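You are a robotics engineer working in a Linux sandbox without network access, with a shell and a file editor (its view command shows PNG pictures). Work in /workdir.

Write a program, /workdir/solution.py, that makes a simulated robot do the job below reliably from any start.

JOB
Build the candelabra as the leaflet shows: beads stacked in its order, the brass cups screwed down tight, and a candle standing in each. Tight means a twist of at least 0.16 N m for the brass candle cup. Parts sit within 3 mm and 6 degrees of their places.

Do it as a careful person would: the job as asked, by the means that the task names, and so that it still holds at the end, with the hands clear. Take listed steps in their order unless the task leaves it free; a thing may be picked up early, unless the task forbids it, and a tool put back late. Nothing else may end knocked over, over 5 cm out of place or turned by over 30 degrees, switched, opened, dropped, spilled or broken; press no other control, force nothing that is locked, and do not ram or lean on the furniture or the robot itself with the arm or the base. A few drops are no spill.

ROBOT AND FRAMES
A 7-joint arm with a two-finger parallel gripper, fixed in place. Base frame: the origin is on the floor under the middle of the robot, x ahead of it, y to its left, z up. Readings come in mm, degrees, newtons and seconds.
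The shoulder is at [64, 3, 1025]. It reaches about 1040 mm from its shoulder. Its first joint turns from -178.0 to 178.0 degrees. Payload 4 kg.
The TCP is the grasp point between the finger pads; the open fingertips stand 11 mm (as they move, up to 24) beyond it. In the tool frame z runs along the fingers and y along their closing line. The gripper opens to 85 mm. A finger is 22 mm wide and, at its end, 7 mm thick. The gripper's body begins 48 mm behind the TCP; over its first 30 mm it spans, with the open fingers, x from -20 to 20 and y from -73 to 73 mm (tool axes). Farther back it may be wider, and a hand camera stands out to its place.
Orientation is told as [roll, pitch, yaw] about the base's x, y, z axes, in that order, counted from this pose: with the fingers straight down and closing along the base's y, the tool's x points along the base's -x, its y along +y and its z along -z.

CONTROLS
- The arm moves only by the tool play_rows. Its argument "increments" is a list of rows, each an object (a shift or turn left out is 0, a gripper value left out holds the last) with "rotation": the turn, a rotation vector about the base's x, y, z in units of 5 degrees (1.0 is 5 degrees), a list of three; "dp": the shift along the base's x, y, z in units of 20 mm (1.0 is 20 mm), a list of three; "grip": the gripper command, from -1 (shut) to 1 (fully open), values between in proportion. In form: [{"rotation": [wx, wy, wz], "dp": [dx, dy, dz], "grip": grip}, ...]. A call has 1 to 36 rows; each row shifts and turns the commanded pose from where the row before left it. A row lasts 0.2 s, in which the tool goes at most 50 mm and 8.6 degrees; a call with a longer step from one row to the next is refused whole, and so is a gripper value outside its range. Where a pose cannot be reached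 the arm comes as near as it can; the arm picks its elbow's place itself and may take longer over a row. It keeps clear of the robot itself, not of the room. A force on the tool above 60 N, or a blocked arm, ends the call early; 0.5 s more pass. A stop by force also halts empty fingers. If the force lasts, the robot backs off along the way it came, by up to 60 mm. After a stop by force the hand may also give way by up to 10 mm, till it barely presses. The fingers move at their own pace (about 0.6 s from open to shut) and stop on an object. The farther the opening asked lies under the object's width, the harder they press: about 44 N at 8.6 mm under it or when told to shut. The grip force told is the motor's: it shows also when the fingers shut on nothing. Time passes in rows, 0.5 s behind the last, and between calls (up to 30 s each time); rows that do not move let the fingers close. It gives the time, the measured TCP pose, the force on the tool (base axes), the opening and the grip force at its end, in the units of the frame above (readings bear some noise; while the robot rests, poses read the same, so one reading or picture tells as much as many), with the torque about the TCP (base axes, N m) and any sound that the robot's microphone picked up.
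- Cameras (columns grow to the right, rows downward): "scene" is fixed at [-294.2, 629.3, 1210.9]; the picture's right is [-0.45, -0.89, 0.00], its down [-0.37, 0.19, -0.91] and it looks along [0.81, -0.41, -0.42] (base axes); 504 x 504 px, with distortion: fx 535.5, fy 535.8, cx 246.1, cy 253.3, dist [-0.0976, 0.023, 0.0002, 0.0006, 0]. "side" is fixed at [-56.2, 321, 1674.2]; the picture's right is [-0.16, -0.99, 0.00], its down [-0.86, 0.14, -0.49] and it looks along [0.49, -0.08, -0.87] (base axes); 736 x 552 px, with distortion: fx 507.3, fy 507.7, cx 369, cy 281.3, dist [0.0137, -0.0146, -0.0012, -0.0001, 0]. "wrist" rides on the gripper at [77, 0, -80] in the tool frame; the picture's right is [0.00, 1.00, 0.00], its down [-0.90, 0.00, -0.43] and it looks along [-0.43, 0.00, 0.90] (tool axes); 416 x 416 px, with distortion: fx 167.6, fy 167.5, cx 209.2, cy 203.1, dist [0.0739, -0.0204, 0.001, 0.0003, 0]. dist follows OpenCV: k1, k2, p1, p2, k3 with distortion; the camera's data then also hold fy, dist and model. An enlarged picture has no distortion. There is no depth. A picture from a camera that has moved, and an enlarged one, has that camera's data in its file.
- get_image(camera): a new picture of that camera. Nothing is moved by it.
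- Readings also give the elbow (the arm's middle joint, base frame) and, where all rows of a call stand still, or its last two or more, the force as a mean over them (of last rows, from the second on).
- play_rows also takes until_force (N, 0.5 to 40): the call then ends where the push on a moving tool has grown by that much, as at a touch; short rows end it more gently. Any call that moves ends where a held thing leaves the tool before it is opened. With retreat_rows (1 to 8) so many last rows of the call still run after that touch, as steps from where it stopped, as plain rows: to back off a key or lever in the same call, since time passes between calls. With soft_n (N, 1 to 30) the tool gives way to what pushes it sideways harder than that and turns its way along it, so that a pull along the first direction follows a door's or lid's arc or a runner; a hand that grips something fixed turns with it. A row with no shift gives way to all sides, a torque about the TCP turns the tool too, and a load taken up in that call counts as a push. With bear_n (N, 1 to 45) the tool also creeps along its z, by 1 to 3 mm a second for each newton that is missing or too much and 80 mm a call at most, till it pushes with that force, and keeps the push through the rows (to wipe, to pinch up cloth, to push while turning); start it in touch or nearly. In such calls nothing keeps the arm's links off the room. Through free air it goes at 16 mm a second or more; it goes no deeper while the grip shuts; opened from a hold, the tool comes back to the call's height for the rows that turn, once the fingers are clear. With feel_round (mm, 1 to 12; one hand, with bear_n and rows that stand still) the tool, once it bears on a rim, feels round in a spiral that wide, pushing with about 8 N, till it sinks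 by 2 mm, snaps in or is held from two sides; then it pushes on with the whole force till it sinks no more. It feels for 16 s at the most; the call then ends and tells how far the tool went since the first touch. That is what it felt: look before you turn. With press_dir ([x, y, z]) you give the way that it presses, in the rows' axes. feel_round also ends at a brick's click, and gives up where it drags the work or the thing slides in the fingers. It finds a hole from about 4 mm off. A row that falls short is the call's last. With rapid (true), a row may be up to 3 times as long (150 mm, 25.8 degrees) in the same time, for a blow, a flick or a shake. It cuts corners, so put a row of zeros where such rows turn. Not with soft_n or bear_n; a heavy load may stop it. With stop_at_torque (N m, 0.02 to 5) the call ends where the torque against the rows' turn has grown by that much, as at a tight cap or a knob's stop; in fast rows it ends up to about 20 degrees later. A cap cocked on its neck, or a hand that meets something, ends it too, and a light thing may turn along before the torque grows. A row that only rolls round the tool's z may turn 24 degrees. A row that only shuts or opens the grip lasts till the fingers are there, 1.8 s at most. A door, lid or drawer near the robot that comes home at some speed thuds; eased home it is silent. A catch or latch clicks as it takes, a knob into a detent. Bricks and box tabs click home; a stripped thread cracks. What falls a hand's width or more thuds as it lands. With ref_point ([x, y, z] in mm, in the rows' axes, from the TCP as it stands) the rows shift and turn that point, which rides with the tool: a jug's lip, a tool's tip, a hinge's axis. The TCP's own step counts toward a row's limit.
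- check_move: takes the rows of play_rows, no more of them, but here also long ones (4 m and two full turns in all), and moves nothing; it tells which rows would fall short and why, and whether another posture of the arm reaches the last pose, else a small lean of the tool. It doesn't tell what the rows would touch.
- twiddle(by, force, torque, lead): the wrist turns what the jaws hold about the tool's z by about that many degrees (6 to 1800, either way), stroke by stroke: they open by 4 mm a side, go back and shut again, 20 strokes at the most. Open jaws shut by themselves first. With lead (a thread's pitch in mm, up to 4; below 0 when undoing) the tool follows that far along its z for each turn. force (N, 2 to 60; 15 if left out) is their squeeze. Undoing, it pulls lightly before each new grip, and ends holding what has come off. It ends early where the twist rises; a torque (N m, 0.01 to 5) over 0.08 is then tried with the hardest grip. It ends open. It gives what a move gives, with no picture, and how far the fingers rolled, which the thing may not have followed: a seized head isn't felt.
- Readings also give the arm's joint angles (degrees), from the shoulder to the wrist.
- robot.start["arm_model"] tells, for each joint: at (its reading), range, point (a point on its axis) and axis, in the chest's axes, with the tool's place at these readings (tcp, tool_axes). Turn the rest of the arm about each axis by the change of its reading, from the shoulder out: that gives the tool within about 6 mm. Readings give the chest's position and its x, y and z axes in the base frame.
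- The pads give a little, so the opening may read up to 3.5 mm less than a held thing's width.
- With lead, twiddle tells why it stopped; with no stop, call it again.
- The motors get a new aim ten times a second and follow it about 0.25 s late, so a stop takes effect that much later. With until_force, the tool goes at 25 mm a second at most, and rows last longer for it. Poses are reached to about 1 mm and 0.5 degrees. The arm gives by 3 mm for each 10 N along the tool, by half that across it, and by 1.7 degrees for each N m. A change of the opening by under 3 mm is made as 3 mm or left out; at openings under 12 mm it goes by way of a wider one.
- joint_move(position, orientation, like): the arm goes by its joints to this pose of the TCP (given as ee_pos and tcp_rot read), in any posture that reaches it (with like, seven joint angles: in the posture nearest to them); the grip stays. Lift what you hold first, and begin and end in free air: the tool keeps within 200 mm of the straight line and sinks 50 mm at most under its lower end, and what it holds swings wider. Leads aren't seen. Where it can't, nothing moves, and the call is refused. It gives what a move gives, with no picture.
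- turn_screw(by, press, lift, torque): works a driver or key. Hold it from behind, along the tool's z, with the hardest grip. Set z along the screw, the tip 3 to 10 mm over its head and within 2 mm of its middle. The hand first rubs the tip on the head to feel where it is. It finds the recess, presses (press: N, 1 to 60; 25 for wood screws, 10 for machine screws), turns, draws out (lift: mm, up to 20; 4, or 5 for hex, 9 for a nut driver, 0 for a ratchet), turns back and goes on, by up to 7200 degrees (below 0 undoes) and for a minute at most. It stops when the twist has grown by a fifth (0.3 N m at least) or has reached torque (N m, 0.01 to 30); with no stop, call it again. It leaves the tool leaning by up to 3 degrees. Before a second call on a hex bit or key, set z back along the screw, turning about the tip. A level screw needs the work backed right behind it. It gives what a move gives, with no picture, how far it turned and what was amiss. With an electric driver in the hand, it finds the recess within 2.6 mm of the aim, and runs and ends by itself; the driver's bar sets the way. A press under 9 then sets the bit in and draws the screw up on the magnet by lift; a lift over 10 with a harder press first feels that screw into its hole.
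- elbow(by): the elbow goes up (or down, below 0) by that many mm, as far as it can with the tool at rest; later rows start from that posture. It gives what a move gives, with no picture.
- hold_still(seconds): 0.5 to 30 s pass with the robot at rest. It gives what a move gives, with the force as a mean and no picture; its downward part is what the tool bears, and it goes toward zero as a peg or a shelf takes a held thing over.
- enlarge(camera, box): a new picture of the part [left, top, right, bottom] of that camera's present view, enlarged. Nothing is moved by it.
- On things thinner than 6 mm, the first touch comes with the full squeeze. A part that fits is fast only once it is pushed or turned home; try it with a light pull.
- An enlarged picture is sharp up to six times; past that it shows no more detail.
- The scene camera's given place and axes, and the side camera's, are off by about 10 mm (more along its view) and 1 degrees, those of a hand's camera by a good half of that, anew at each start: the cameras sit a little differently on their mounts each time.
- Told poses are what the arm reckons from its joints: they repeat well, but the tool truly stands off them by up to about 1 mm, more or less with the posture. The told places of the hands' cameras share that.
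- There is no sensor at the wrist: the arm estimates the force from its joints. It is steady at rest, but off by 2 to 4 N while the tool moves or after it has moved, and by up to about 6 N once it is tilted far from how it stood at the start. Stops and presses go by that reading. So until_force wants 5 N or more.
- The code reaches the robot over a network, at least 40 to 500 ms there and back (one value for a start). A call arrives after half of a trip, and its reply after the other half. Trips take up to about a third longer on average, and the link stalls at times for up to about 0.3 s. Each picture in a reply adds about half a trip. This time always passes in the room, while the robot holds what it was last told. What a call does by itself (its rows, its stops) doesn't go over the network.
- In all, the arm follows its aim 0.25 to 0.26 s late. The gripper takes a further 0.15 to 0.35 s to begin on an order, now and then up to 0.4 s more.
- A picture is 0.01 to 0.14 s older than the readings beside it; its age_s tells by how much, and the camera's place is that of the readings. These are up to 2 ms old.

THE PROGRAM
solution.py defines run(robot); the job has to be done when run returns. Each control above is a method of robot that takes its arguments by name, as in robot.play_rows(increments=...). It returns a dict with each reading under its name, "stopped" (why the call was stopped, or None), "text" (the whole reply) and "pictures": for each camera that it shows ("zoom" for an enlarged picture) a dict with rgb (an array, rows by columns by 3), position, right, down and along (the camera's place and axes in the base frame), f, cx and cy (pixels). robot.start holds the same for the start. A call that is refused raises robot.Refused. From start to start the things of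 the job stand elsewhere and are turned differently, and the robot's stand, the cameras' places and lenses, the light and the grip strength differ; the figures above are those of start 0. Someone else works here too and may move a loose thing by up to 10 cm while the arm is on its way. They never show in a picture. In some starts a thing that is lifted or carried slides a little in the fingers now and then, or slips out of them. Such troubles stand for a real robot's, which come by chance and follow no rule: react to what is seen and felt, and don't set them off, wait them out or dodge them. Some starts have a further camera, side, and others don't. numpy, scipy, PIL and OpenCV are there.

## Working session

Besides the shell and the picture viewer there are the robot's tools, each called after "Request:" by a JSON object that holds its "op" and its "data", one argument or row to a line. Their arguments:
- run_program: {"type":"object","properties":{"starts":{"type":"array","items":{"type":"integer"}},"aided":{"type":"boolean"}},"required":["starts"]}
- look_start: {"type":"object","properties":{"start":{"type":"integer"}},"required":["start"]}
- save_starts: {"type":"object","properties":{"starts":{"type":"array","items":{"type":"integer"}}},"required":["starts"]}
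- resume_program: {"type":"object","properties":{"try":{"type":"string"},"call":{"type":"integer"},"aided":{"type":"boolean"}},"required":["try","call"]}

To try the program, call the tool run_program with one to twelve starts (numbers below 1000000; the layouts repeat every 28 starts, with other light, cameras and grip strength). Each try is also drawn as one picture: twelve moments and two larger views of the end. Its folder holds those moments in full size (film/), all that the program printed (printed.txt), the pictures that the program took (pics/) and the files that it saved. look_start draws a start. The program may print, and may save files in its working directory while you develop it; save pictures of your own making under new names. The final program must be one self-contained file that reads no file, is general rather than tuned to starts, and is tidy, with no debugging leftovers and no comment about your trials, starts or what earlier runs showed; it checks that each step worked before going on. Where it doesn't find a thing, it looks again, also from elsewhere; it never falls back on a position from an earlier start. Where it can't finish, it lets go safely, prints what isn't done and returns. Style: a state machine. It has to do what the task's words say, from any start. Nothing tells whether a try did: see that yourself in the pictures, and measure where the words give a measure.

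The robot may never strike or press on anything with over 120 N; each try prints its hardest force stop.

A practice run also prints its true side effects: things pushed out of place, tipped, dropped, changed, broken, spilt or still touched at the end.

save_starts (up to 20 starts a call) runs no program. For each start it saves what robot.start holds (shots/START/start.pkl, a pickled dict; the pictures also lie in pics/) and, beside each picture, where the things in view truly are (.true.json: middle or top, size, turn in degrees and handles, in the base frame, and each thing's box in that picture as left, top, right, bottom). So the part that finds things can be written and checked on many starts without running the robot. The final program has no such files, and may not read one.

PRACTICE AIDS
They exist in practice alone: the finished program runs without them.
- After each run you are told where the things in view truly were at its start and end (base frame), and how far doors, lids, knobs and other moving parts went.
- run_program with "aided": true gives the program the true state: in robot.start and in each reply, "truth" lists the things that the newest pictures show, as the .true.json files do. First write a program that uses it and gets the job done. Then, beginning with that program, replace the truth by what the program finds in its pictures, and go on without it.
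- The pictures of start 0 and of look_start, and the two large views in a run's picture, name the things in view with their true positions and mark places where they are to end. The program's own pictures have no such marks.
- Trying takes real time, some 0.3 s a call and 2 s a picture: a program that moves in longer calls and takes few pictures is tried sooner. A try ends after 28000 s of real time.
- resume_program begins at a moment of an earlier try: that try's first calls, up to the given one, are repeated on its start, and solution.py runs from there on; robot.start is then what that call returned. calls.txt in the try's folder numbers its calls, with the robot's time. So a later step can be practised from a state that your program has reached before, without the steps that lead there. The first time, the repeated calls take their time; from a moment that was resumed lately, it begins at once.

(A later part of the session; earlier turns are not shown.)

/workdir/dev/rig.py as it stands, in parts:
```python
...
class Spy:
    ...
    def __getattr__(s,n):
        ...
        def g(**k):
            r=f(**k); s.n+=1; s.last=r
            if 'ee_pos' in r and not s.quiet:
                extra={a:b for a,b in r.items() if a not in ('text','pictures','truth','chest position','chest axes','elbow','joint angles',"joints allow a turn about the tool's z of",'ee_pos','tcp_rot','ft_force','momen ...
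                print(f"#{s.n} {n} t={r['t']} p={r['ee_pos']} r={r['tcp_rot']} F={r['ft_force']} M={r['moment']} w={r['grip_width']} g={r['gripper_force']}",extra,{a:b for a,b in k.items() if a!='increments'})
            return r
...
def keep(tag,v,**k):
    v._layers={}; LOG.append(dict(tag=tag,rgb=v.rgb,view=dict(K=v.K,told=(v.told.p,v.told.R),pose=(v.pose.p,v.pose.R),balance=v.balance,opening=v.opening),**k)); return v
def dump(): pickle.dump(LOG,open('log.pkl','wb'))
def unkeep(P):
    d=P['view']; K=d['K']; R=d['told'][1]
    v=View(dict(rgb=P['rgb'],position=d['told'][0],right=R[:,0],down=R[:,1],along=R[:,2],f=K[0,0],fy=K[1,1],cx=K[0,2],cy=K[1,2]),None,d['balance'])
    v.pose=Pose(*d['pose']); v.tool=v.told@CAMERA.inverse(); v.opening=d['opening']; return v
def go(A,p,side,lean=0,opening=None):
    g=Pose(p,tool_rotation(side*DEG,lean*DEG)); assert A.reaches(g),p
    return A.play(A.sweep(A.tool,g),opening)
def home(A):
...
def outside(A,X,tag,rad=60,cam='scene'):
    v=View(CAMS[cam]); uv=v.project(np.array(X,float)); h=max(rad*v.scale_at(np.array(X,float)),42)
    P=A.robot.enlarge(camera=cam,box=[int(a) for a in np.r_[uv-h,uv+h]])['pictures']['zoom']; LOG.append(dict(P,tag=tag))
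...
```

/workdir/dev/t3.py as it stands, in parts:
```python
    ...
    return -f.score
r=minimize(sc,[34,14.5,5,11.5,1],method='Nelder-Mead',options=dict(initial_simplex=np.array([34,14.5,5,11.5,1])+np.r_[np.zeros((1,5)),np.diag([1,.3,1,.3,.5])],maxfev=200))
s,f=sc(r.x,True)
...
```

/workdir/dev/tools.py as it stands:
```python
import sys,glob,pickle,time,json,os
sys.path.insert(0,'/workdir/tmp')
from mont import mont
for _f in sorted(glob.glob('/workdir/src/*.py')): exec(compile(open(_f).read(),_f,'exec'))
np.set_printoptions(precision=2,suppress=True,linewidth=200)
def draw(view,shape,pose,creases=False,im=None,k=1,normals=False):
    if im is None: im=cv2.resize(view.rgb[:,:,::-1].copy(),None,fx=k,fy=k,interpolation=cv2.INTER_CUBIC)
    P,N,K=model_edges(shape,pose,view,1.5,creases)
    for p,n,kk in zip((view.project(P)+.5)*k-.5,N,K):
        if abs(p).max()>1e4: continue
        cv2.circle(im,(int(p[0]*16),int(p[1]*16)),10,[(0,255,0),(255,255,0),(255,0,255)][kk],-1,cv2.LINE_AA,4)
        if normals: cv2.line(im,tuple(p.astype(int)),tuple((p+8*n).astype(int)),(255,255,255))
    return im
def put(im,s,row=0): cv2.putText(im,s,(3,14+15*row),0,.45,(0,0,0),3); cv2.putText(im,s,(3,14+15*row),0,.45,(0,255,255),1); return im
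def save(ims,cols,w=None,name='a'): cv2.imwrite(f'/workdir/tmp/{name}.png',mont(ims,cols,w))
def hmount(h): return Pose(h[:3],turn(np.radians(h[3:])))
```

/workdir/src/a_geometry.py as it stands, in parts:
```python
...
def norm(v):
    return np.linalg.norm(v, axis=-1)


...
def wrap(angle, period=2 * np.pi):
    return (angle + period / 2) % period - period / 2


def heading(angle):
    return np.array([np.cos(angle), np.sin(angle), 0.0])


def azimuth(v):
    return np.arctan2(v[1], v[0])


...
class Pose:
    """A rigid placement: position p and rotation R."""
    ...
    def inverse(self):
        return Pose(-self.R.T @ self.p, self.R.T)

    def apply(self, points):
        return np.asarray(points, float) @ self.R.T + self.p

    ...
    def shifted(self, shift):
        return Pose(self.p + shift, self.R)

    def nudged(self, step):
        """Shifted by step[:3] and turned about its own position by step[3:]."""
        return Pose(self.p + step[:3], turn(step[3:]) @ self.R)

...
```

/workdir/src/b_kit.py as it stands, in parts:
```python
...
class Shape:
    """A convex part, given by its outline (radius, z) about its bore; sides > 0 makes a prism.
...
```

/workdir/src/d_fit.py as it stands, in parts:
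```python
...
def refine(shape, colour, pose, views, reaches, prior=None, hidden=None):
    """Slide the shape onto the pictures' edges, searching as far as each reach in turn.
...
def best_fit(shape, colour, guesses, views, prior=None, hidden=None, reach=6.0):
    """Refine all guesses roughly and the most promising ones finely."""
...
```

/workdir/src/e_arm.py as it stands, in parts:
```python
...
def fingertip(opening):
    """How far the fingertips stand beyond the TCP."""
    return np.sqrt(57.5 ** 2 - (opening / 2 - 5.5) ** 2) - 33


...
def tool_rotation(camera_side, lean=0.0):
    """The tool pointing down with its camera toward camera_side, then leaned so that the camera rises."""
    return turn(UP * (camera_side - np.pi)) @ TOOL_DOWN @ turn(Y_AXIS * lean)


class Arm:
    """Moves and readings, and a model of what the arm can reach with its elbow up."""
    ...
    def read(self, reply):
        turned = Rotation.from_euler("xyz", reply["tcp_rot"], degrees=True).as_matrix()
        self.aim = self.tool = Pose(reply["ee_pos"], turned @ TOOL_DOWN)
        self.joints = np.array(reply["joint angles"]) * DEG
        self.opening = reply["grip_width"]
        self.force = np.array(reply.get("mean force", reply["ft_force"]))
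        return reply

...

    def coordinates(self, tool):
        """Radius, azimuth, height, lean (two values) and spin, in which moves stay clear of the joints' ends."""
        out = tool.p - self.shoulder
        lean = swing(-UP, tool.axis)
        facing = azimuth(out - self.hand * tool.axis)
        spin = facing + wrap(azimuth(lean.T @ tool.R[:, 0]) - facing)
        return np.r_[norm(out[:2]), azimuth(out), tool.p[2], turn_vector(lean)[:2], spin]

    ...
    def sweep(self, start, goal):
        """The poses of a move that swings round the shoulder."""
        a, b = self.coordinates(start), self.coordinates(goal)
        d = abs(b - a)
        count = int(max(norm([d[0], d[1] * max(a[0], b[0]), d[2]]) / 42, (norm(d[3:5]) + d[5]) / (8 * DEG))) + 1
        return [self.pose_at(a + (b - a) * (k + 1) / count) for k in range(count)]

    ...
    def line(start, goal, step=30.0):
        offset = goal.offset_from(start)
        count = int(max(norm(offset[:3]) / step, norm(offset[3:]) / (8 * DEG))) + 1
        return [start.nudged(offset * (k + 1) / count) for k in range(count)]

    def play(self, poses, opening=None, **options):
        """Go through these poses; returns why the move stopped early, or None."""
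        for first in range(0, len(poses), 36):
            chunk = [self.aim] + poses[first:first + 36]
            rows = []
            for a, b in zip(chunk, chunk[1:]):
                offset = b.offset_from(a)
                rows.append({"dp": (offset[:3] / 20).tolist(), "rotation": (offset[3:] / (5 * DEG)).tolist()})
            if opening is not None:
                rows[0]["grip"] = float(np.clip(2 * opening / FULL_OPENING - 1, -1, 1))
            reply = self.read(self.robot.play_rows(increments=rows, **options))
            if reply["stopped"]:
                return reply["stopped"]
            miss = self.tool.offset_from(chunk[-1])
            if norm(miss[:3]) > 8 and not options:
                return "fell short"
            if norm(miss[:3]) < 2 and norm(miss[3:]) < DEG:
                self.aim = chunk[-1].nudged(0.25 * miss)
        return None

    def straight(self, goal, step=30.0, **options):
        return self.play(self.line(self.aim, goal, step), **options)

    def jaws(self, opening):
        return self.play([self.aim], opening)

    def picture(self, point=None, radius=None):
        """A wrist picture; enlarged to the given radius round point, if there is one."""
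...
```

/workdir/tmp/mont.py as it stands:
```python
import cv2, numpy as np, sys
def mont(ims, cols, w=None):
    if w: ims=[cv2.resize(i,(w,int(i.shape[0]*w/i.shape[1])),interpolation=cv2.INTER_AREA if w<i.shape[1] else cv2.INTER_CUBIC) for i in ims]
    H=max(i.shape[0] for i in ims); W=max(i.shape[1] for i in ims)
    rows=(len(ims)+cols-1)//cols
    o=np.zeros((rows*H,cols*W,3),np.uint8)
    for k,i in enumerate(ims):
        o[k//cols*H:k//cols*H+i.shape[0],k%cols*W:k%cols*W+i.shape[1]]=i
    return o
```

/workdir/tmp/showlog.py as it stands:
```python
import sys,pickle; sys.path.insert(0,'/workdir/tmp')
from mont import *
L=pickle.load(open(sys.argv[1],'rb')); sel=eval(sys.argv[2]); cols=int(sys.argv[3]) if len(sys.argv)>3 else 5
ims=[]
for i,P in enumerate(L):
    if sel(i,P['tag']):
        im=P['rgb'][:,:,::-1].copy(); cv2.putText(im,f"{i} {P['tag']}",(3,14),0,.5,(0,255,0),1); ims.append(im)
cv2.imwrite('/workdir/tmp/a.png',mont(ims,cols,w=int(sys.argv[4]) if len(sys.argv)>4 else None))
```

View /workdir/tmp/a.png

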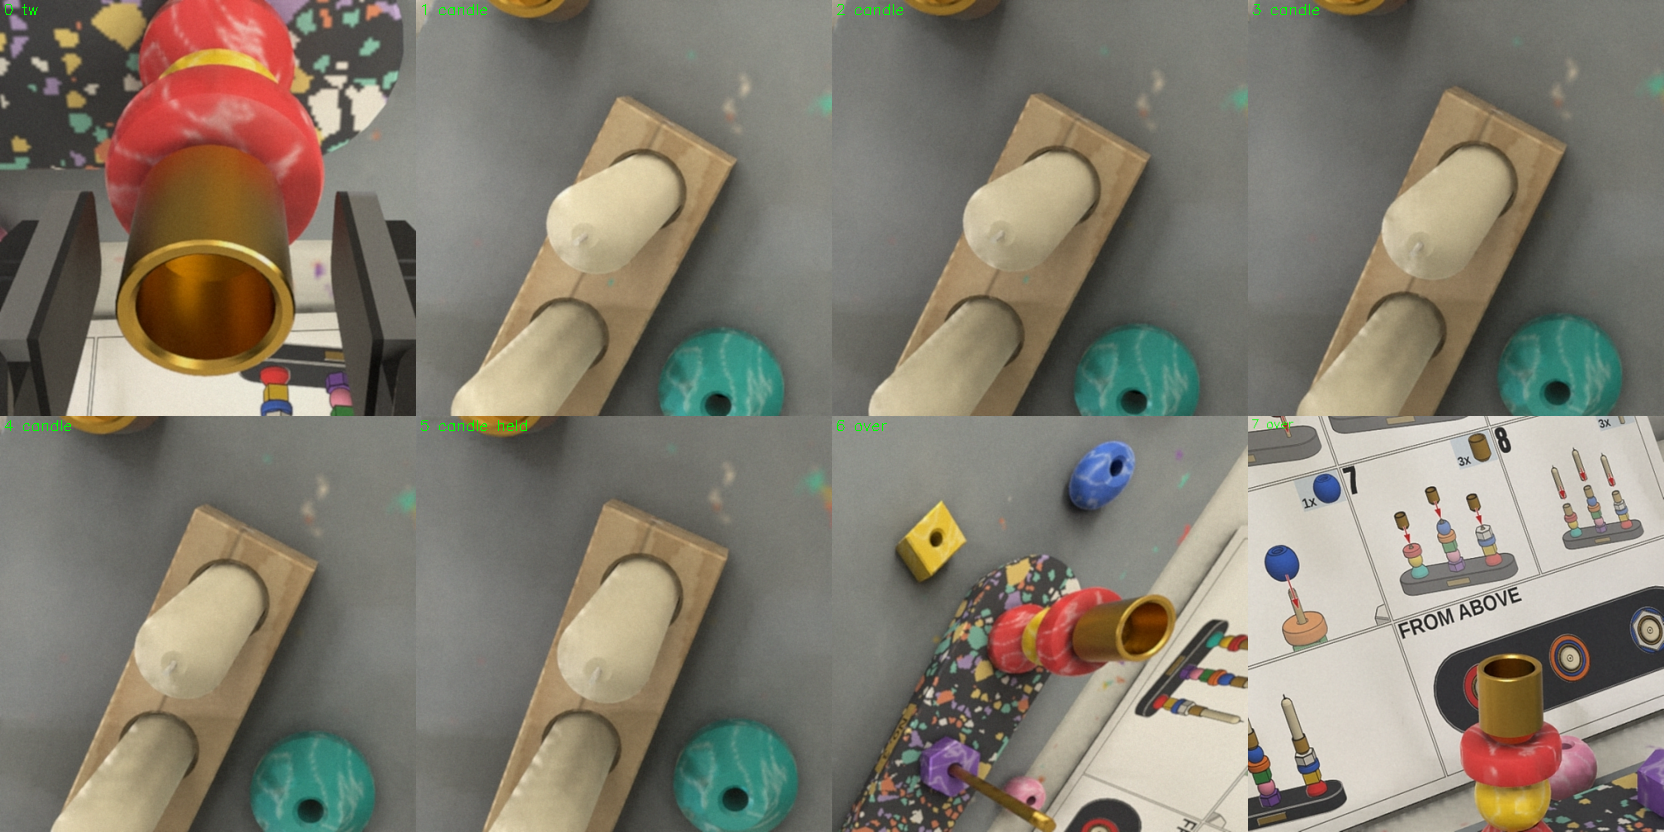

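```bash
cd /workdir; python - <<'E'
s=open('src/e_arm.py').read()
s=s.replace('''    def coordinates(self, tool):''','''    def coordinates(self, tool, roll=0.0):''')
s=s.replace("spin = facing + wrap(azimuth(lean.T @ tool.R[:, 0]) - facing)","spin = facing + roll + wrap(azimuth(lean.T @ tool.R[:, 0]) - facing - roll)")
s=s.replace("a, b = self.coordinates(start), self.coordinates(goal)","a, b = self.coordinates(start, self.joints[6]), self.coordinates(goal)")
s=s.replace("return [start.nudged(offset * (k + 1) / count) for k in range(count)]","return [start.nudged(offset * (k + 1) / count) for k in range(count)]")
s=s.replace('''            if norm(miss[:3]) > 8 and not options:''','''            if any(key.startswith("out of reach") for key in reply):''')
open('src/e_arm.py','w').write(s)
s=open('dev/rig.py').read()
s=s.replace("""print(f"#{s.n}""","""extra={a[:30]:(b[:70] if isinstance(b,str) else b) for a,b in extra.items() if not a.startswith('stopped in')}
                print(f"#{s.n}""").replace("A.sweep(A.tool,g)","A.sweep(A.aim,g)")
open('dev/rig.py','w').write(s)
E
cat > solution.py <<'E'
import sys; sys.path.insert(0,'/workdir/dev')
from rig import *
def run(robot):
    st=pickle.load(open('/workdir/shots/7/start.pkl','rb'))
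    R=Spy(robot); cur=robot.start; R.start=st
    A=Arm(R); A.read(cur); A.mount=hmount(np.array([4.73,-2.55,-4.19,0.2,-0.03,0.04])); A.balance=np.array([.97,.98,1.05])
    try: main(A)
    finally: dump()
def main(A):
    rod=np.array([651.6,67.6,856]); V=[]
    A.straight(Pose([*A.tool.p[:2],1000],A.tool.R))
    c=np.array([491,-87,801.])
    for side,lean,d in ((90,15,230),(0,-10,170),(90,-25,170),(0,0,110)):
        g=Pose(c,tool_rotation(side*DEG,lean*DEG)); g=g.shifted(-g.axis*d)
        A.straight(Pose([*A.tool.p[:2],max(A.tool.p[2],970)],A.tool.R))
        A.play(A.sweep(A.aim,Pose([*g.p[:2],970],g.R)),85); A.straight(g)
        V.append(keep('candle',A.picture(c+[0,0,10],55)))
    f=best_fit(CANDLE,'wax',[Pose(c)],V); print('candle',f.pose.p,f.pose.axis,f.score,f.support)
    g=Pose([*c[:2],857-45+fingertip(22)],tool_rotation(0*DEG))
    A.straight(g.shifted([0,0,75]),opening=38); A.straight(g,step=5,until_force=10)
    A.jaws(0); held=A.tool.inverse()@Pose(c)
    A.straight(A.aim.shifted([0,0,40])); v=keep('candle held',A.picture(A.tool.apply(held.p),55))
    f2=best_fit(CANDLE,'wax',[v.tool@held],[v]); h2=v.tool.inverse()@f2.pose; print('held',held.p,held.axis,h2.p,h2.axis,f2.score,f2.support)
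    A.straight(Pose([*A.tool.p[:2],1020],A.tool.R)); go(A,[*rod[:2],1020],90)
    z=rod[2]-7+34+(g.p[2]-753)
    A.straight(Pose([*rod[:2],z+5],tool_rotation(90*DEG))); keep('over',A.picture(rod+[0,0,50],55)); outside(A,rod+[0,0,50],'over',60)
    A.straight(Pose([*rod[:2],z-28],tool_rotation(90*DEG)),step=1,until_force=8); keep('touch',A.picture(rod+[0,0,50],55)); outside(A,rod+[0,0,50],'touch',60)
    print('foot - rim',A.tool.p[2]-z)
    A.straight(A.tool.shifted([0,0,-5]),step=1,until_force=20)
    print('foot - rim',A.tool.p[2]-z)
    A.jaws(40); A.straight(A.aim.shifted([0,0,70])); keep('end',A.picture(rod+[0,0,70],60)); outside(A,rod+[0,0,50],'end',60)
E
```

```text
(no output)
```

Request:
{"op": "resume_program", "data": {
  "try": "011_start7",
  "call": 149,
  "aided": true
}}

```text
start 7: the program ran to its end; ended at 422 s after 35 calls; force stops 0; side effects: none; picture: runs/013_start7/film.png
truly, at the start (base frame, mm): candelabra base middle [651.0, -33.0, 827.0], turned -90.0 degrees; teal cone bead middle [545.0, -140.0, 761.0], turned -175.0 degrees; yellow ball bead middle [730.0, -228.0, 763.0], turned 18.0 degrees; red disc bead middle [581.0, 189.0, 757.0], turned -50.0 degrees; purple hexagon bead middle [645.0, -390.0, 759.0], turned 71.0 degrees; pink ball bead middle [744.0, -29.0, 763.0], turned -91.0 degrees; green cube bead middle [432.0, -429.0, 762.0], turned -14.0 degrees; orange disc bead middle [658.0, 266.0, 757.0], turned 86.0 degrees; blue ball bead middle [653.0, 182.0, 763.0], turned -155.0 degrees; red cone bead middle [526.0, -374.0, 761.0], turned 100.0 degrees; yellow cube bead middle [567.0, 97.0, 762.0], turned 158.0 degrees; blue disc bead middle [469.0, -298.0, 757.0], turned 107.0 degrees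; white hexagon bead middle [633.0, 381.0, 755.0], turned -73.0 degrees; candle middle [491.0, -87.0, 805.0], turned -90.0 degrees; candle middle [491.0, -142.0, 805.0], turned -90.0 degrees; candle middle [491.0, -197.0, 805.0], turned -90.0 degrees
truly, at the end (base frame, mm): candelabra base middle [651.0, -32.0, 827.0], turned -90.0 degrees; teal cone bead middle [545.0, -140.0, 761.0], turned -175.0 degrees; yellow ball bead middle [652.0, 68.0, 819.0], turned -167.0 degrees; red disc bead middle [652.0, 68.0, 841.0], turned -50.0 degrees; purple hexagon bead middle [651.0, -32.0, 791.0], turned -91.0 degrees; pink ball bead middle [744.0, -29.0, 763.0], turned -91.0 degrees; green cube bead middle [432.0, -429.0, 762.0], turned -14.0 degrees; orange disc bead middle [658.0, 266.0, 757.0], turned 86.0 degrees; blue ball bead middle [653.0, 183.0, 763.0], turned -155.0 degrees; red cone bead middle [651.0, 68.0, 793.0], turned -74.0 degrees; yellow cube bead middle [567.0, 97.0, 762.0], turned 158.0 degrees; blue disc bead middle [469.0, -298.0, 757.0], turned 107.0 degrees; white hexagon bead middle [633.0, 381.0, 755.0], turned -74.0 degrees; candle middle [651.0, 68.0, 915.0], turned 0.0 degrees; candle middle [491.0, -142.0, 805.0], turned -90.0 degrees; candle middle [491.0, -197.0, 805.0], turned -90.0 degrees
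_rows t=383.2 p=[490.4, -15.1, 969.3] r=[0.0, -24.7, -89.6] F=[0.2, -0.2, 0.0] M=[0.17, 0.09, 0.01] w=85.1 g=0.1 {} {}
#12 play_rows t=384.3 p=[490.8, -14.7, 954.7] r=[-0.4, -25.0, -89.6] F=[0.0, -0.1, 0.6] M=[0.3, 0.18, 0.01] w=85.1 g=0.1 {} {}
#14 play_rows t=385.8 p=[490.8, -15.2, 970.0] r=[-0.3, -24.9, -89.7] F=[-1.1, 0.9, -0.3] M=[0.14, 0.02, 0.05] w=85.1 g=0.1 {} {}
#15 play_rows t=389.6 p=[491.4, -86.8, 969.8] r=[-0.1, 0.0, -180.0] F=[-0.4, 0.9, -0.1] M=[-0.08, -0.03, 0.09] w=85.1 g=0.0 {} {}
#16 play_rows t=390.8 p=[490.9, -86.9, 910.2] r=[-0.1, -0.2, -180.0] F=[-0.9, -0.3, 0.8] M=[0.13, -0.13, 0.11] w=85.1 g=0.0 {} {}
candle [491.39 -86.9  809.48] [-0. -0.  1.] 40.05170275287199 0.8500704909518471
#18 play_rows t=393.0 p=[490.9, -86.9, 910.8] r=[0.0, 0.0, -180.0] F=[-0.8, 0.0, 0.8] M=[0.08, -0.1, 0.1] w=38.5 g=0.0 {} {}
#19 play_rows t=396.9 p=[491.2, -86.7, 836.1] r=[0.0, 0.0, -180.0] F=[-0.6, 1.0, 1.3] M=[-0.02, -0.09, 0.13] w=38.5 g=0.0 {} {'until_force': 10}
#20 play_rows t=398.3 p=[491.0, -86.6, 835.9] r=[-0.1, 0.0, -180.0] F=[-0.6, 1.1, 1.4] M=[0.01, -0.08, 0.12] w=21.8 g=21.2 {'mean force': [-0.61, 1.13, 1.42]} {}
#21 play_rows t=399.6 p=[490.8, -87.1, 876.1] r=[0.0, 0.0, -180.0] F=[0.6, 0.2, -1.0] M=[0.03, 0.13, -0.05] w=21.8 g=21.6 {} {}
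held [ 0.    0.46 34.9 ] [ 0. -0. -1.] [ 4.76  0.18 27.75] [ 0.03 -0.01 -1.  ] 36.84110031908189 0.7740292504203746
#23 play_rows t=401.9 p=[490.2, -87.1, 1020.2] r=[-0.1, -0.1, -180.0] F=[-0.7, 1.0, 0.5] M=[-0.06, -0.08, 0.03] w=21.8 g=21.7 {} {}
#24 play_rows t=405.2 p=[652.0, 67.9, 1019.5] r=[-0.1, 0.1, -90.4] F=[-0.8, -0.4, -0.9] M=[0.05, -0.2, 0.09] w=21.8 g=21.9 {} {}
#25 play_rows t=406.4 p=[651.2, 67.3, 971.8] r=[0.0, 0.1, -89.9] F=[-0.7, -0.1, 0.3] M=[0.15, -0.12, 0.08] w=21.8 g=21.9 {} {}
#28 play_rows t=414.4 p=[651.7, 67.9, 945.7] r=[-0.1, 0.1, -89.9] F=[-1.3, 0.6, 3.0] M=[-0.06, -0.19, 0.16] w=21.8 g=21.9 {'stopped': 'stopped in row 31: the force on the tool changed by as much as was ask'} {'until_force': 8}
foot - rim -20.536352085016688
#31 play_rows t=417.3 p=[651.8, 67.9, 945.6] r=[0.0, 0.1, -89.9] F=[-2.8, 0.3, 10.0] M=[-0.09, -0.06, 0.17] w=21.8 g=21.9 {} {'until_force': 20}
foot - rim -20.63635208501671
#32 play_rows t=419.1 p=[651.6, 67.9, 945.6] r=[-0.1, 0.1, -89.9] F=[-1.0, 0.4, 2.0] M=[-0.01, -0.16, 0.15] w=39.6 g=0.0 {'mean force': [-0.96, 0.39, 2.2]} {}
#33 play_rows t=420.5 p=[651.5, 67.7, 1011.4] r=[0.0, 0.1, -89.9] F=[-0.7, 0.5, -2.0] M=[-0.03, 0.01, -0.14] w=39.6 g=0.0 {} {}
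```

```bash
cd /workdir; python tmp/showlog.py runs/013_start7/log.pkl "lambda i,t:True" 4 416
```

```text
(no output)
```

View /workdir/tmp/a.png

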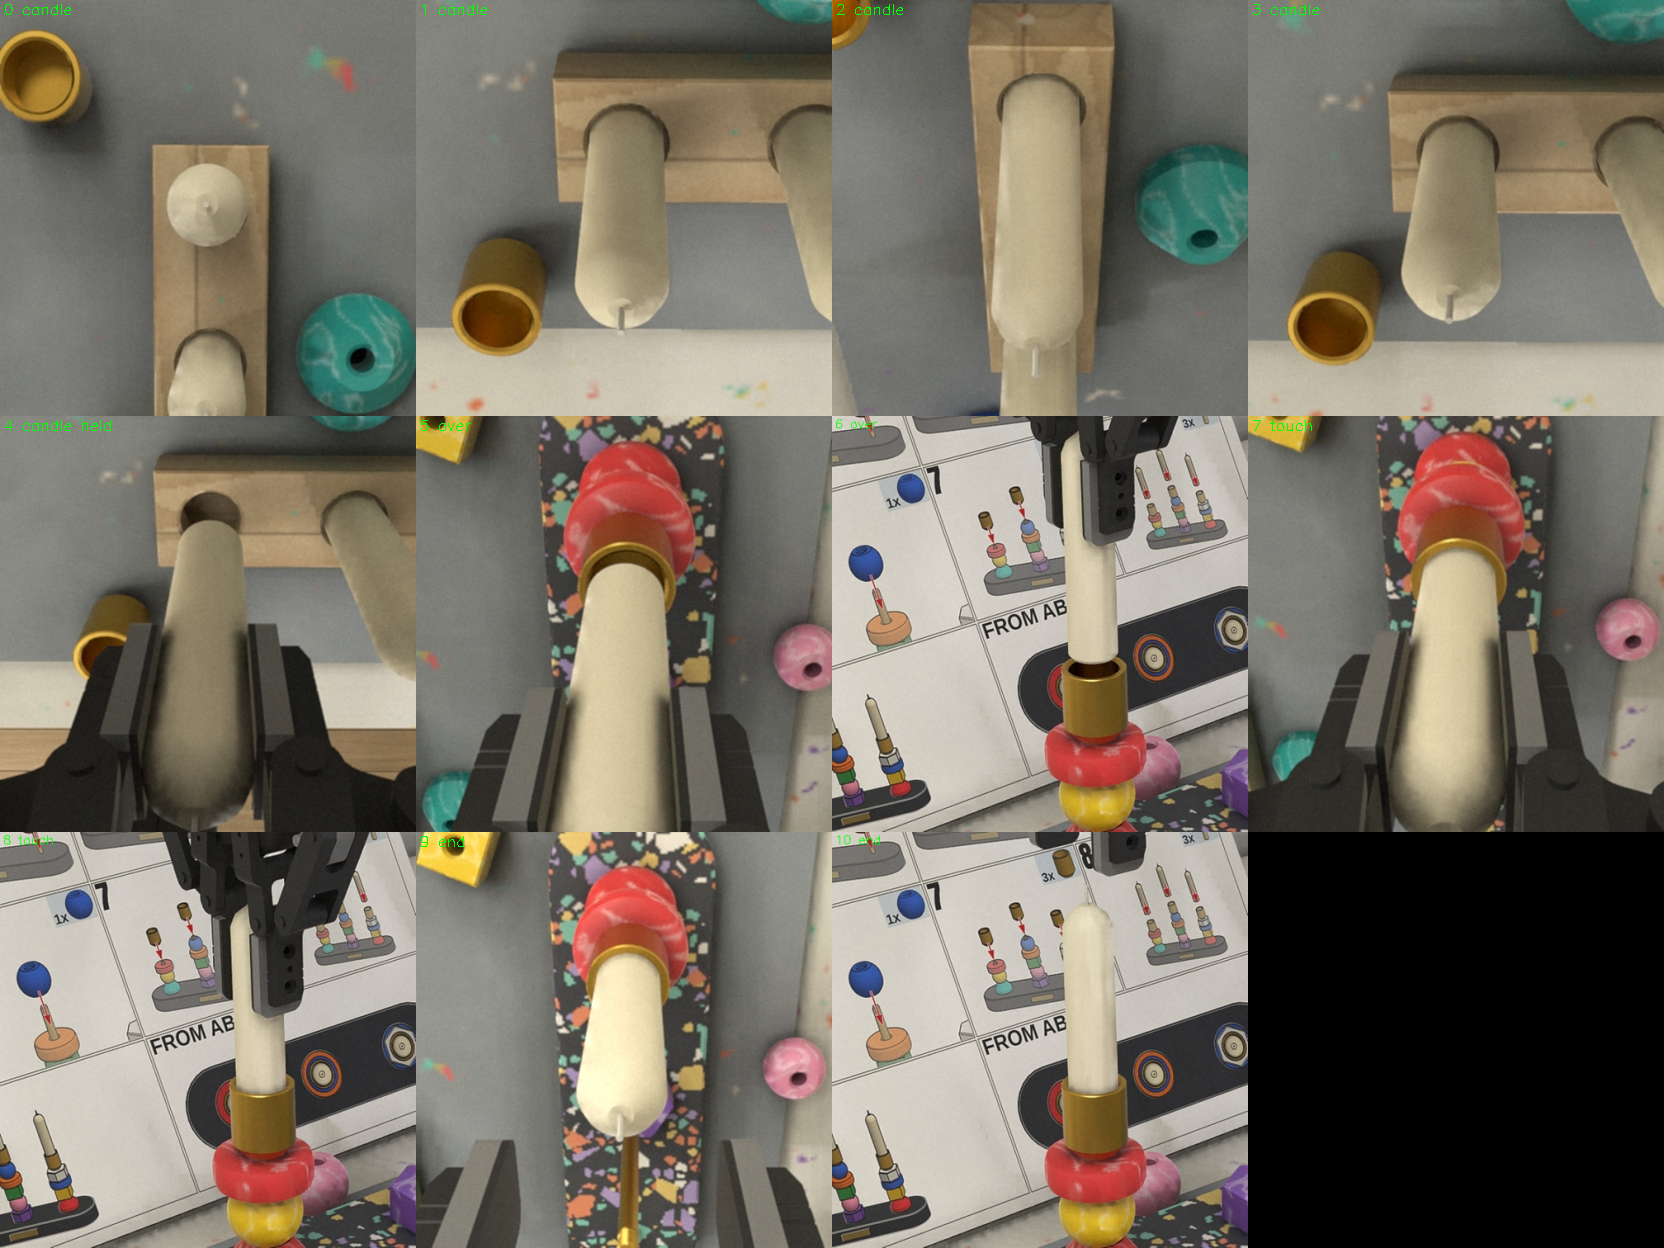

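```bash
cd /workdir; cat > solution.py <<'E'
import sys; sys.path.insert(0,'/workdir/dev')
from rig import *
def run(robot):
    st=pickle.load(open('/workdir/shots/7/start.pkl','rb'))
    R=Spy(robot); cur=robot.start; R.start=st
    A=Arm(R); A.read(cur); A.mount=hmount(np.array([4.73,-2.55,-4.19,0.2,-0.03,0.04])); A.balance=np.array([.97,.98,1.05])
    try: main(A)
    finally: dump()
def main(A):
    rod=np.array([651.6,67.6,856])
    def height():
        v=keep('tw',A.picture(rod,40))
        f2=best_fit(CUP,'brass',[Pose(rod+[0,0,13])],[v],lambda g:(Pose(rod),np.diag([20,20,0,1e6,1e6,0]))); print('cup bottom',f2.pose.p[2]-17-rod[2],f2.support)
    # first stroke coaxial
    lean=-15*DEG; depth=[-2.2]
    def pose(side,lean):
        R=tool_rotation(side,lean); return Pose(rod+[0,0,depth[0]+20]-R[:,2]*(fingertip(29)-11),R)
    P=[A.aim.nudged(np.r_[0,0,-1.25*k*8/360,0,0,-8*k*DEG]) for k in range(1,16)]
    A.play(P,stop_at_torque=.2); depth[0]-=.4
    A.jaws(40); height()
    for n in range(14):
        A.straight(pose(60*DEG,lean),opening=40)
        A.jaws(0); P=[]
        for k in range(15):
            depth[0]-=1.25*8/360; P.append(pose((60-8*(k+1))*DEG,lean))
        r=A.play(P,stop_at_torque=.2)
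        if r:
            height()
            s=azimuth(A.tool.R[:,0])
            for t in (.25,):
                A.jaws(40); A.straight(pose(s+20*DEG,lean)); A.jaws(0)
                A.play([pose(s+(20-k)*DEG,lean) for k in range(1,30)],stop_at_torque=t)
                A.read(A.robot.hold_still(seconds=.5))
            break
        A.jaws(40)
        if n%3==0: height()
        P=[pose((-60+8*(k+1))*DEG,lean) for k in range(15)]; A.play(P)
    A.jaws(40); outside(A,rod,'x')
    A.straight(A.aim.shifted([0,0,50]))
    for th in (.05,.1,.15,.2):
        for sg in (1,-1):
            A.play([A.aim.nudged(np.r_[0,0,0,0,0,sg*k*1*DEG]) for k in range(1,21)],stop_at_torque=th)
E
```

```text
(no output)
```

Request:
{"op": "resume_program", "data": {
  "try": "010_start7",
  "call": 122,
  "aided": true
}}

```text
start 7: the program ran to its end; ended at 397 s after 82 calls; force stops 0; side effects: none; picture: runs/014_start7/film.png
truly, at the start (base frame, mm): candelabra base middle [651.0, -33.0, 827.0], turned -90.0 degrees; teal cone bead middle [545.0, -140.0, 761.0], turned -175.0 degrees; yellow ball bead middle [730.0, -228.0, 763.0], turned 18.0 degrees; red disc bead middle [581.0, 189.0, 757.0], turned -50.0 degrees; purple hexagon bead middle [645.0, -390.0, 759.0], turned 71.0 degrees; pink ball bead middle [744.0, -29.0, 763.0], turned -91.0 degrees; green cube bead middle [432.0, -429.0, 762.0], turned -14.0 degrees; orange disc bead middle [658.0, 266.0, 757.0], turned 86.0 degrees; blue ball bead middle [653.0, 182.0, 763.0], turned -155.0 degrees; red cone bead middle [526.0, -374.0, 761.0], turned 100.0 degrees; yellow cube bead middle [567.0, 97.0, 762.0], turned 158.0 degrees; blue disc bead middle [469.0, -298.0, 757.0], turned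 107.0 degrees; white hexagon bead middle [633.0, 381.0, 755.0], turned -73.0 degrees; candle middle [491.0, -87.0, 805.0], turned -90.0 degrees; candle middle [491.0, -142.0, 805.0], turned -90.0 degrees; candle middle [491.0, -197.0, 805.0], turned -90.0 degrees
truly, at the end (base frame, mm): candelabra base middle [651.0, -32.0, 827.0], turned -90.0 degrees; teal cone bead middle [545.0, -140.0, 761.0], turned -175.0 degrees; yellow ball bead middle [652.0, 68.0, 819.0], turned -167.0 degrees; red disc bead middle [652.0, 68.0, 841.0], turned -50.0 degrees; purple hexagon bead middle [652.0, -32.0, 791.0], turned -91.0 degrees; pink ball bead middle [744.0, -29.0, 763.0], turned -91.0 degrees; green cube bead middle [432.0, -429.0, 762.0], turned -14.0 degrees; orange disc bead middle [658.0, 266.0, 757.0], turned 86.0 degrees; blue ball bead middle [653.0, 182.0, 763.0], turned -155.0 degrees; red cone bead middle [651.0, 68.0, 793.0], turned -74.0 degrees; yellow cube bead middle [567.0, 97.0, 762.0], turned 158.0 degrees; blue disc bead middle [469.0, -298.0, 757.0], turned 107.0 degrees; white hexagon bead middle [633.0, 381.0, 755.0], turned -73.0 degrees; candle middle [491.0, -87.0, 805.0], turned -90.0 degrees; candle middle [491.0, -142.0, 805.0], turned -90.0 degrees; candle middle [491.0, -197.0, 805.0], turned -90.0 degrees
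stopped in row 3: the torque grew by the amount asked; the commanded p'} {'stop_at_torque': 0.2}
cup bottom -7.297134755895399 0.43224523427417666
#67 play_rows t=346.9 p=[653.5, 69.9, 881.7] r=[-0.1, -14.9, -133.3] F=[-0.5, -0.1, 0.6] M=[0.18, -0.02, -0.02] w=40.3 g=0.1 {'mean force': [-0.25, 0.13, 0.6]} {}
#68 play_rows t=348.4 p=[652.5, 71.0, 880.8] r=[0.0, -15.0, -113.3] F=[-0.6, 0.4, 0.5] M=[0.04, -0.11, -0.03] w=40.3 g=0.0 {} {}
#69 play_rows t=350.0 p=[652.7, 70.8, 880.5] r=[0.0, -15.0, -113.4] F=[-0.2, 0.4, 0.3] M=[0.02, -0.1, 0.02] w=28.9 g=21.6 {'mean force': [-0.43, 0.42, 0.41]} {}
#70 play_rows t=351.5 p=[652.8, 70.8, 880.4] r=[0.0, -15.0, -114.8] F=[-0.9, 0.0, -0.4] M=[0.09, -0.06, -0.04] w=28.9 g=21.4 {'stopped': 'stopped in row 3: the torque grew by the amount asked; the commanded p'} {'stop_at_torque': 0.25}
#71 hold_still t=352.8 p=[652.8, 70.8, 880.4] r=[0.0, -15.0, -114.8] F=[-0.8, 0.1, -0.4] M=[0.06, -0.1, 0.01] w=28.9 g=22.1 {'mean force': [-0.79, 0.06, -0.25]} {'seconds': 0.5}
#72 play_rows t=354.0 p=[652.8, 70.8, 880.5] r=[0.0, -15.0, -114.8] F=[-0.7, 0.0, -0.4] M=[0.08, -0.04, 0.03] w=40.3 g=0.0 {'mean force': [-0.69, 0.01, -0.38]} {}
#74 play_rows t=355.7 p=[652.7, 71.2, 930.1] r=[0.0, -14.9, -114.8] F=[0.0, 1.3, -0.6] M=[-0.07, 0.07, -0.04] w=40.3 g=0.1 {} {}
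#75 play_rows t=360.6 p=[652.7, 71.3, 930.5] r=[-0.1, -15.1, -94.5] F=[-0.8, 0.5, 0.3] M=[0.1, -0.07, 0.07] w=40.3 g=0.1 {} {'stop_at_torque': 0.05}
#76 play_rows t=365.8 p=[653.0, 70.4, 930.1] r=[0.1, -15.1, -114.5] F=[-0.8, -0.1, -0.6] M=[0.15, 0.09, 0.05] w=40.3 g=0.1 {} {'stop_at_torque': 0.05}
#77 play_rows t=371.1 p=[653.2, 70.7, 931.2] r=[0.0, -15.1, -94.6] F=[-0.3, 0.8, -0.4] M=[0.05, -0.03, 0.02] w=40.3 g=0.1 {} {'stop_at_torque': 0.1}
#78 play_rows t=376.3 p=[652.8, 70.2, 930.4] r=[0.1, -15.1, -114.6] F=[0.4, 1.5, -0.5] M=[-0.02, 0.15, -0.01] w=40.3 g=0.0 {} {'stop_at_torque': 0.1}
#79 play_rows t=381.3 p=[653.1, 70.7, 930.4] r=[0.0, -15.1, -94.9] F=[-1.5, 0.4, 1.0] M=[0.11, -0.14, 0.14] w=40.3 g=0.0 {} {'stop_at_torque': 0.15}
#80 play_rows t=386.1 p=[653.0, 70.5, 930.5] r=[0.1, -15.1, -114.7] F=[-0.4, 1.6, 0.7] M=[0.01, 0.02, 0.11] w=40.3 g=0.0 {} {'stop_at_torque': 0.15}
#81 play_rows t=390.9 p=[653.0, 71.4, 930.5] r=[0.0, -15.1, -94.6] F=[-0.8, 0.4, -0.4] M=[0.08, -0.06, 0.03] w=40.3 g=0.2 {} {'stop_at_torque': 0.2}
#82 play_rows t=396.9 p=[653.0, 70.9, 930.2] r=[0.2, -15.0, -114.7] F=[-0.4, 0.9, 0.1] M=[0.06, 0.05, 0.07] w=40.3 g=0.1 {} {'stop_at_torque': 0.2}
```

```bash
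cd /workdir; grep -E "torque|cup bottom|hold" runs/014_start7/printed.txt | cut -c1-260
```

```text
#1 play_rows t=203.4 p=[651.5, 67.6, 886.3] r=[-0.2, -0.1, 150.3] F=[-1.5, -0.1, -0.8] M=[0.12, -0.15, 0.1] w=28.5 g=21.8 {} {'stop_at_torque': 0.2}
cup bottom -3.3558543947281123 0.4083555996008199
#6 play_rows t=213.8 p=[652.8, 65.5, 884.9] r=[-0.2, -15.4, 120.1] F=[-1.3, 4.0, -0.7] M=[-0.24, -0.02, 0.01] w=28.5 g=21.9 {} {'stop_at_torque': 0.2}
cup bottom -3.0941570313823377 0.6033264360932239
#12 play_rows t=226.2 p=[653.2, 64.8, 885.4] r=[-0.1, -15.0, 120.1] F=[0.1, 0.9, 0.3] M=[-0.05, 0.13, 0.03] w=28.9 g=22.0 {} {'stop_at_torque': 0.2}
#17 play_rows t=238.8 p=[653.0, 65.2, 884.5] r=[0.0, -15.4, 120.1] F=[-2.9, 2.2, 0.6] M=[0.07, -0.14, -0.1] w=28.9 g=21.9 {} {'stop_at_torque': 0.2}
#22 play_rows t=250.3 p=[653.1, 65.1, 884.3] r=[0.0, -15.0, 119.9] F=[-2.2, 0.2, -0.2] M=[0.13, -0.25, -0.02] w=28.5 g=22.0 {} {'stop_at_torque': 0.2}
cup bottom -4.08523015493779 0.6382222508614593
#28 play_rows t=262.2 p=[653.0, 65.2, 883.9] r=[-0.1, -15.2, 119.8] F=[-2.1, 3.3, -0.4] M=[-0.09, -0.12, 0.1] w=28.9 g=22.5 {} {'stop_at_torque': 0.2}
#33 play_rows t=273.8 p=[653.3, 65.2, 883.3] r=[0.0, -14.9, 119.9] F=[1.9, 3.0, -0.5] M=[-0.21, -0.18, 0.0] w=28.9 g=21.7 {} {'stop_at_torque': 0.2}
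#38 play_rows t=285.5 p=[653.2, 65.3, 883.0] r=[0.1, -15.3, 119.8] F=[0.6, 4.1, 1.0] M=[-0.2, -0.08, 0.16] w=28.5 g=21.4 {} {'stop_at_torque': 0.2}
cup bottom -5.44957271719295 0.618992216673791
#44 play_rows t=297.5 p=[653.3, 64.9, 883.3] r=[0.0, -15.1, 119.9] F=[-0.3, 4.1, 1.3] M=[-0.15, -0.11, 0.0] w=28.9 g=22.0 {} {'stop_at_torque': 0.2}
#49 play_rows t=309.1 p=[652.9, 65.3, 882.4] r=[-0.1, -15.3, 119.8] F=[-1.3, 3.5, 0.5] M=[-0.14, 0.0, 0.14] w=28.9 g=22.1 {} {'stop_at_torque': 0.2}
#54 play_rows t=321.9 p=[653.5, 65.0, 881.4] r=[-0.1, -15.2, 120.2] F=[-1.4, 5.6, -0.2] M=[-0.27, -0.22, 0.02] w=28.5 g=21.3 {} {'stop_at_torque': 0.2}
cup bottom -6.871417729385939 0.6594595696007939
#60 play_rows t=334.0 p=[652.9, 65.3, 881.2] r=[0.0, -15.4, 119.8] F=[-0.1, 3.5, 1.2] M=[0.04, -0.19, 0.15] w=28.9 g=21.8 {} {'stop_at_torque': 0.2}
#65 play_rows t=344.9 p=[653.5, 70.0, 881.7] r=[-0.1, -14.9, -133.7] F=[0.4, 0.2, 0.5] M=[0.2, -0.06, -0.14] w=28.9 g=21.8 {'stopped': 'stopped in row 3: the torque grew by the amount asked; the commanded p'} {'stop_at_torque': 0.2}
cup bottom -7.297134755895399 0.43224523427417666
#70 play_rows t=351.5 p=[652.8, 70.8, 880.4] r=[0.0, -15.0, -114.8] F=[-0.9, 0.0, -0.4] M=[0.09, -0.06, -0.04] w=28.9 g=21.4 {'stopped': 'stopped in row 3: the torque grew by the amount asked; the commanded p'} {'stop_at_torque': 0.25}
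#71 hold_still t=352.8 p=[652.8, 70.8, 880.4] r=[0.0, -15.0, -114.8] F=[-0.8, 0.1, -0.4] M=[0.06, -0.1, 0.01] w=28.9 g=22.1 {'mean force': [-0.79, 0.06, -0.25]} {'seconds': 0.5}
#75 play_rows t=360.6 p=[652.7, 71.3, 930.5] r=[-0.1, -15.1, -94.5] F=[-0.8, 0.5, 0.3] M=[0.1, -0.07, 0.07] w=40.3 g=0.1 {} {'stop_at_torque': 0.05}
#76 play_rows t=365.8 p=[653.0, 70.4, 930.1] r=[0.1, -15.1, -114.5] F=[-0.8, -0.1, -0.6] M=[0.15, 0.09, 0.05] w=40.3 g=0.1 {} {'stop_at_torque': 0.05}
#77 play_rows t=371.1 p=[653.2, 70.7, 931.2] r=[0.0, -15.1, -94.6] F=[-0.3, 0.8, -0.4] M=[0.05, -0.03, 0.02] w=40.3 g=0.1 {} {'stop_at_torque': 0.1}
#78 play_rows t=376.3 p=[652.8, 70.2, 930.4] r=[0.1, -15.1, -114.6] F=[0.4, 1.5, -0.5] M=[-0.02, 0.15, -0.01] w=40.3 g=0.0 {} {'stop_at_torque': 0.1}
#79 play_rows t=381.3 p=[653.1, 70.7, 930.4] r=[0.0, -15.1, -94.9] F=[-1.5, 0.4, 1.0] M=[0.11, -0.14, 0.14] w=40.3 g=0.0 {} {'stop_at_torque': 0.15}
#80 play_rows t=386.1 p=[653.0, 70.5, 930.5] r=[0.1, -15.1, -114.7] F=[-0.4, 1.6, 0.7] M=[0.01, 0.02, 0.11] w=40.3 g=0.0 {} {'stop_at_torque': 0.15}
#81 play_rows t=390.9 p=[653.0, 71.4, 930.5] r=[0.0, -15.1, -94.6] F=[-0.8, 0.4, -0.4] M=[0.08, -0.06, 0.03] w=40.3 g=0.2 {} {'stop_at_torque': 0.2}
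#82 play_rows t=396.9 p=[653.0, 70.9, 930.2] r=[0.2, -15.0, -114.7] F=[-0.4, 0.9, 0.1] M=[0.06, 0.05, 0.07] w=40.3 g=0.1 {} {'stop_at_torque': 0.2}
```

```bash
cd /workdir; cat > dev/t4.py <<'E'
from rig import *
im=np.full((1500,1100,3),255,np.uint8)
P=lambda p:(int(p[0]+50),int(950-p[1]))
for r in range(200,1001,100): cv2.circle(im,P((60,0)),r,(220,220,220))
for a in range(-60,91,15): cv2.line(im,P((60,0)),P(np.array([60,0,0])+1000*heading(a*DEG)),(220,220,220))
for s in range(28):
    T={}
    for f in glob.glob(f'/workdir/shots/{s}/pics/*.true.json'):
        for t in json.load(open(f))['things']: T[(t['name'],tuple(t['centre']))]=t
    for t in T.values():
        c=t['centre']
        if 'base' in t['name']:
            d=100*heading(t['yaw']*DEG); cv2.line(im,P(c-d),P(c+d),(0,0,0),1); cv2.putText(im,str(s),P(c),0,.5,(0,0,0))
        else: cv2.circle(im,P(c),3,(0,0,255) if t['name']=='candle' else (255,0,0) if t['foot_top_z'][0]>746 else (0,160,0),-1)
cv2.imwrite('/workdir/tmp/a.png',cv2.resize(im,None,fx=.7,fy=.7,interpolation=cv2.INTER_AREA))
L=pickle.load(open('/workdir/runs/013_start7/log.pkl','rb'))
V=[unkeep(P) for P in L[:4]]
from scipy.optimize import minimize
def mk(x): return Shape([(10,-52),(11,-50),(11,x[0]),(x[1],x[2]),(x[3],x[4])],(0,0))
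def sc(x):
    p=Pose([491.2,-86.9,805]); return -refine(mk(x),'wax',p,V,(2,1.5,1,.8,.8),(p,np.diag([0,0,1e4,1e7,1e7,0]))).score
x0=np.array([46,8.5,52,4.5,56.]); r=minimize(sc,x0,method='Nelder-Mead',options=dict(initial_simplex=x0+np.r_[np.zeros((1,5)),-1.5*np.eye(5)],maxfev=250)); print(sc(x0),r.x,r.fun)
save([draw(v,mk(r.x),Pose([491.2,-86.9,805]),k=1.2) for v in V[1:]],3,name='b')
E
cd dev; python t4.py
```

```text
-23.837556480820442 [43.15  5.86 52.96  3.95 56.  ] -38.07563875464173
```

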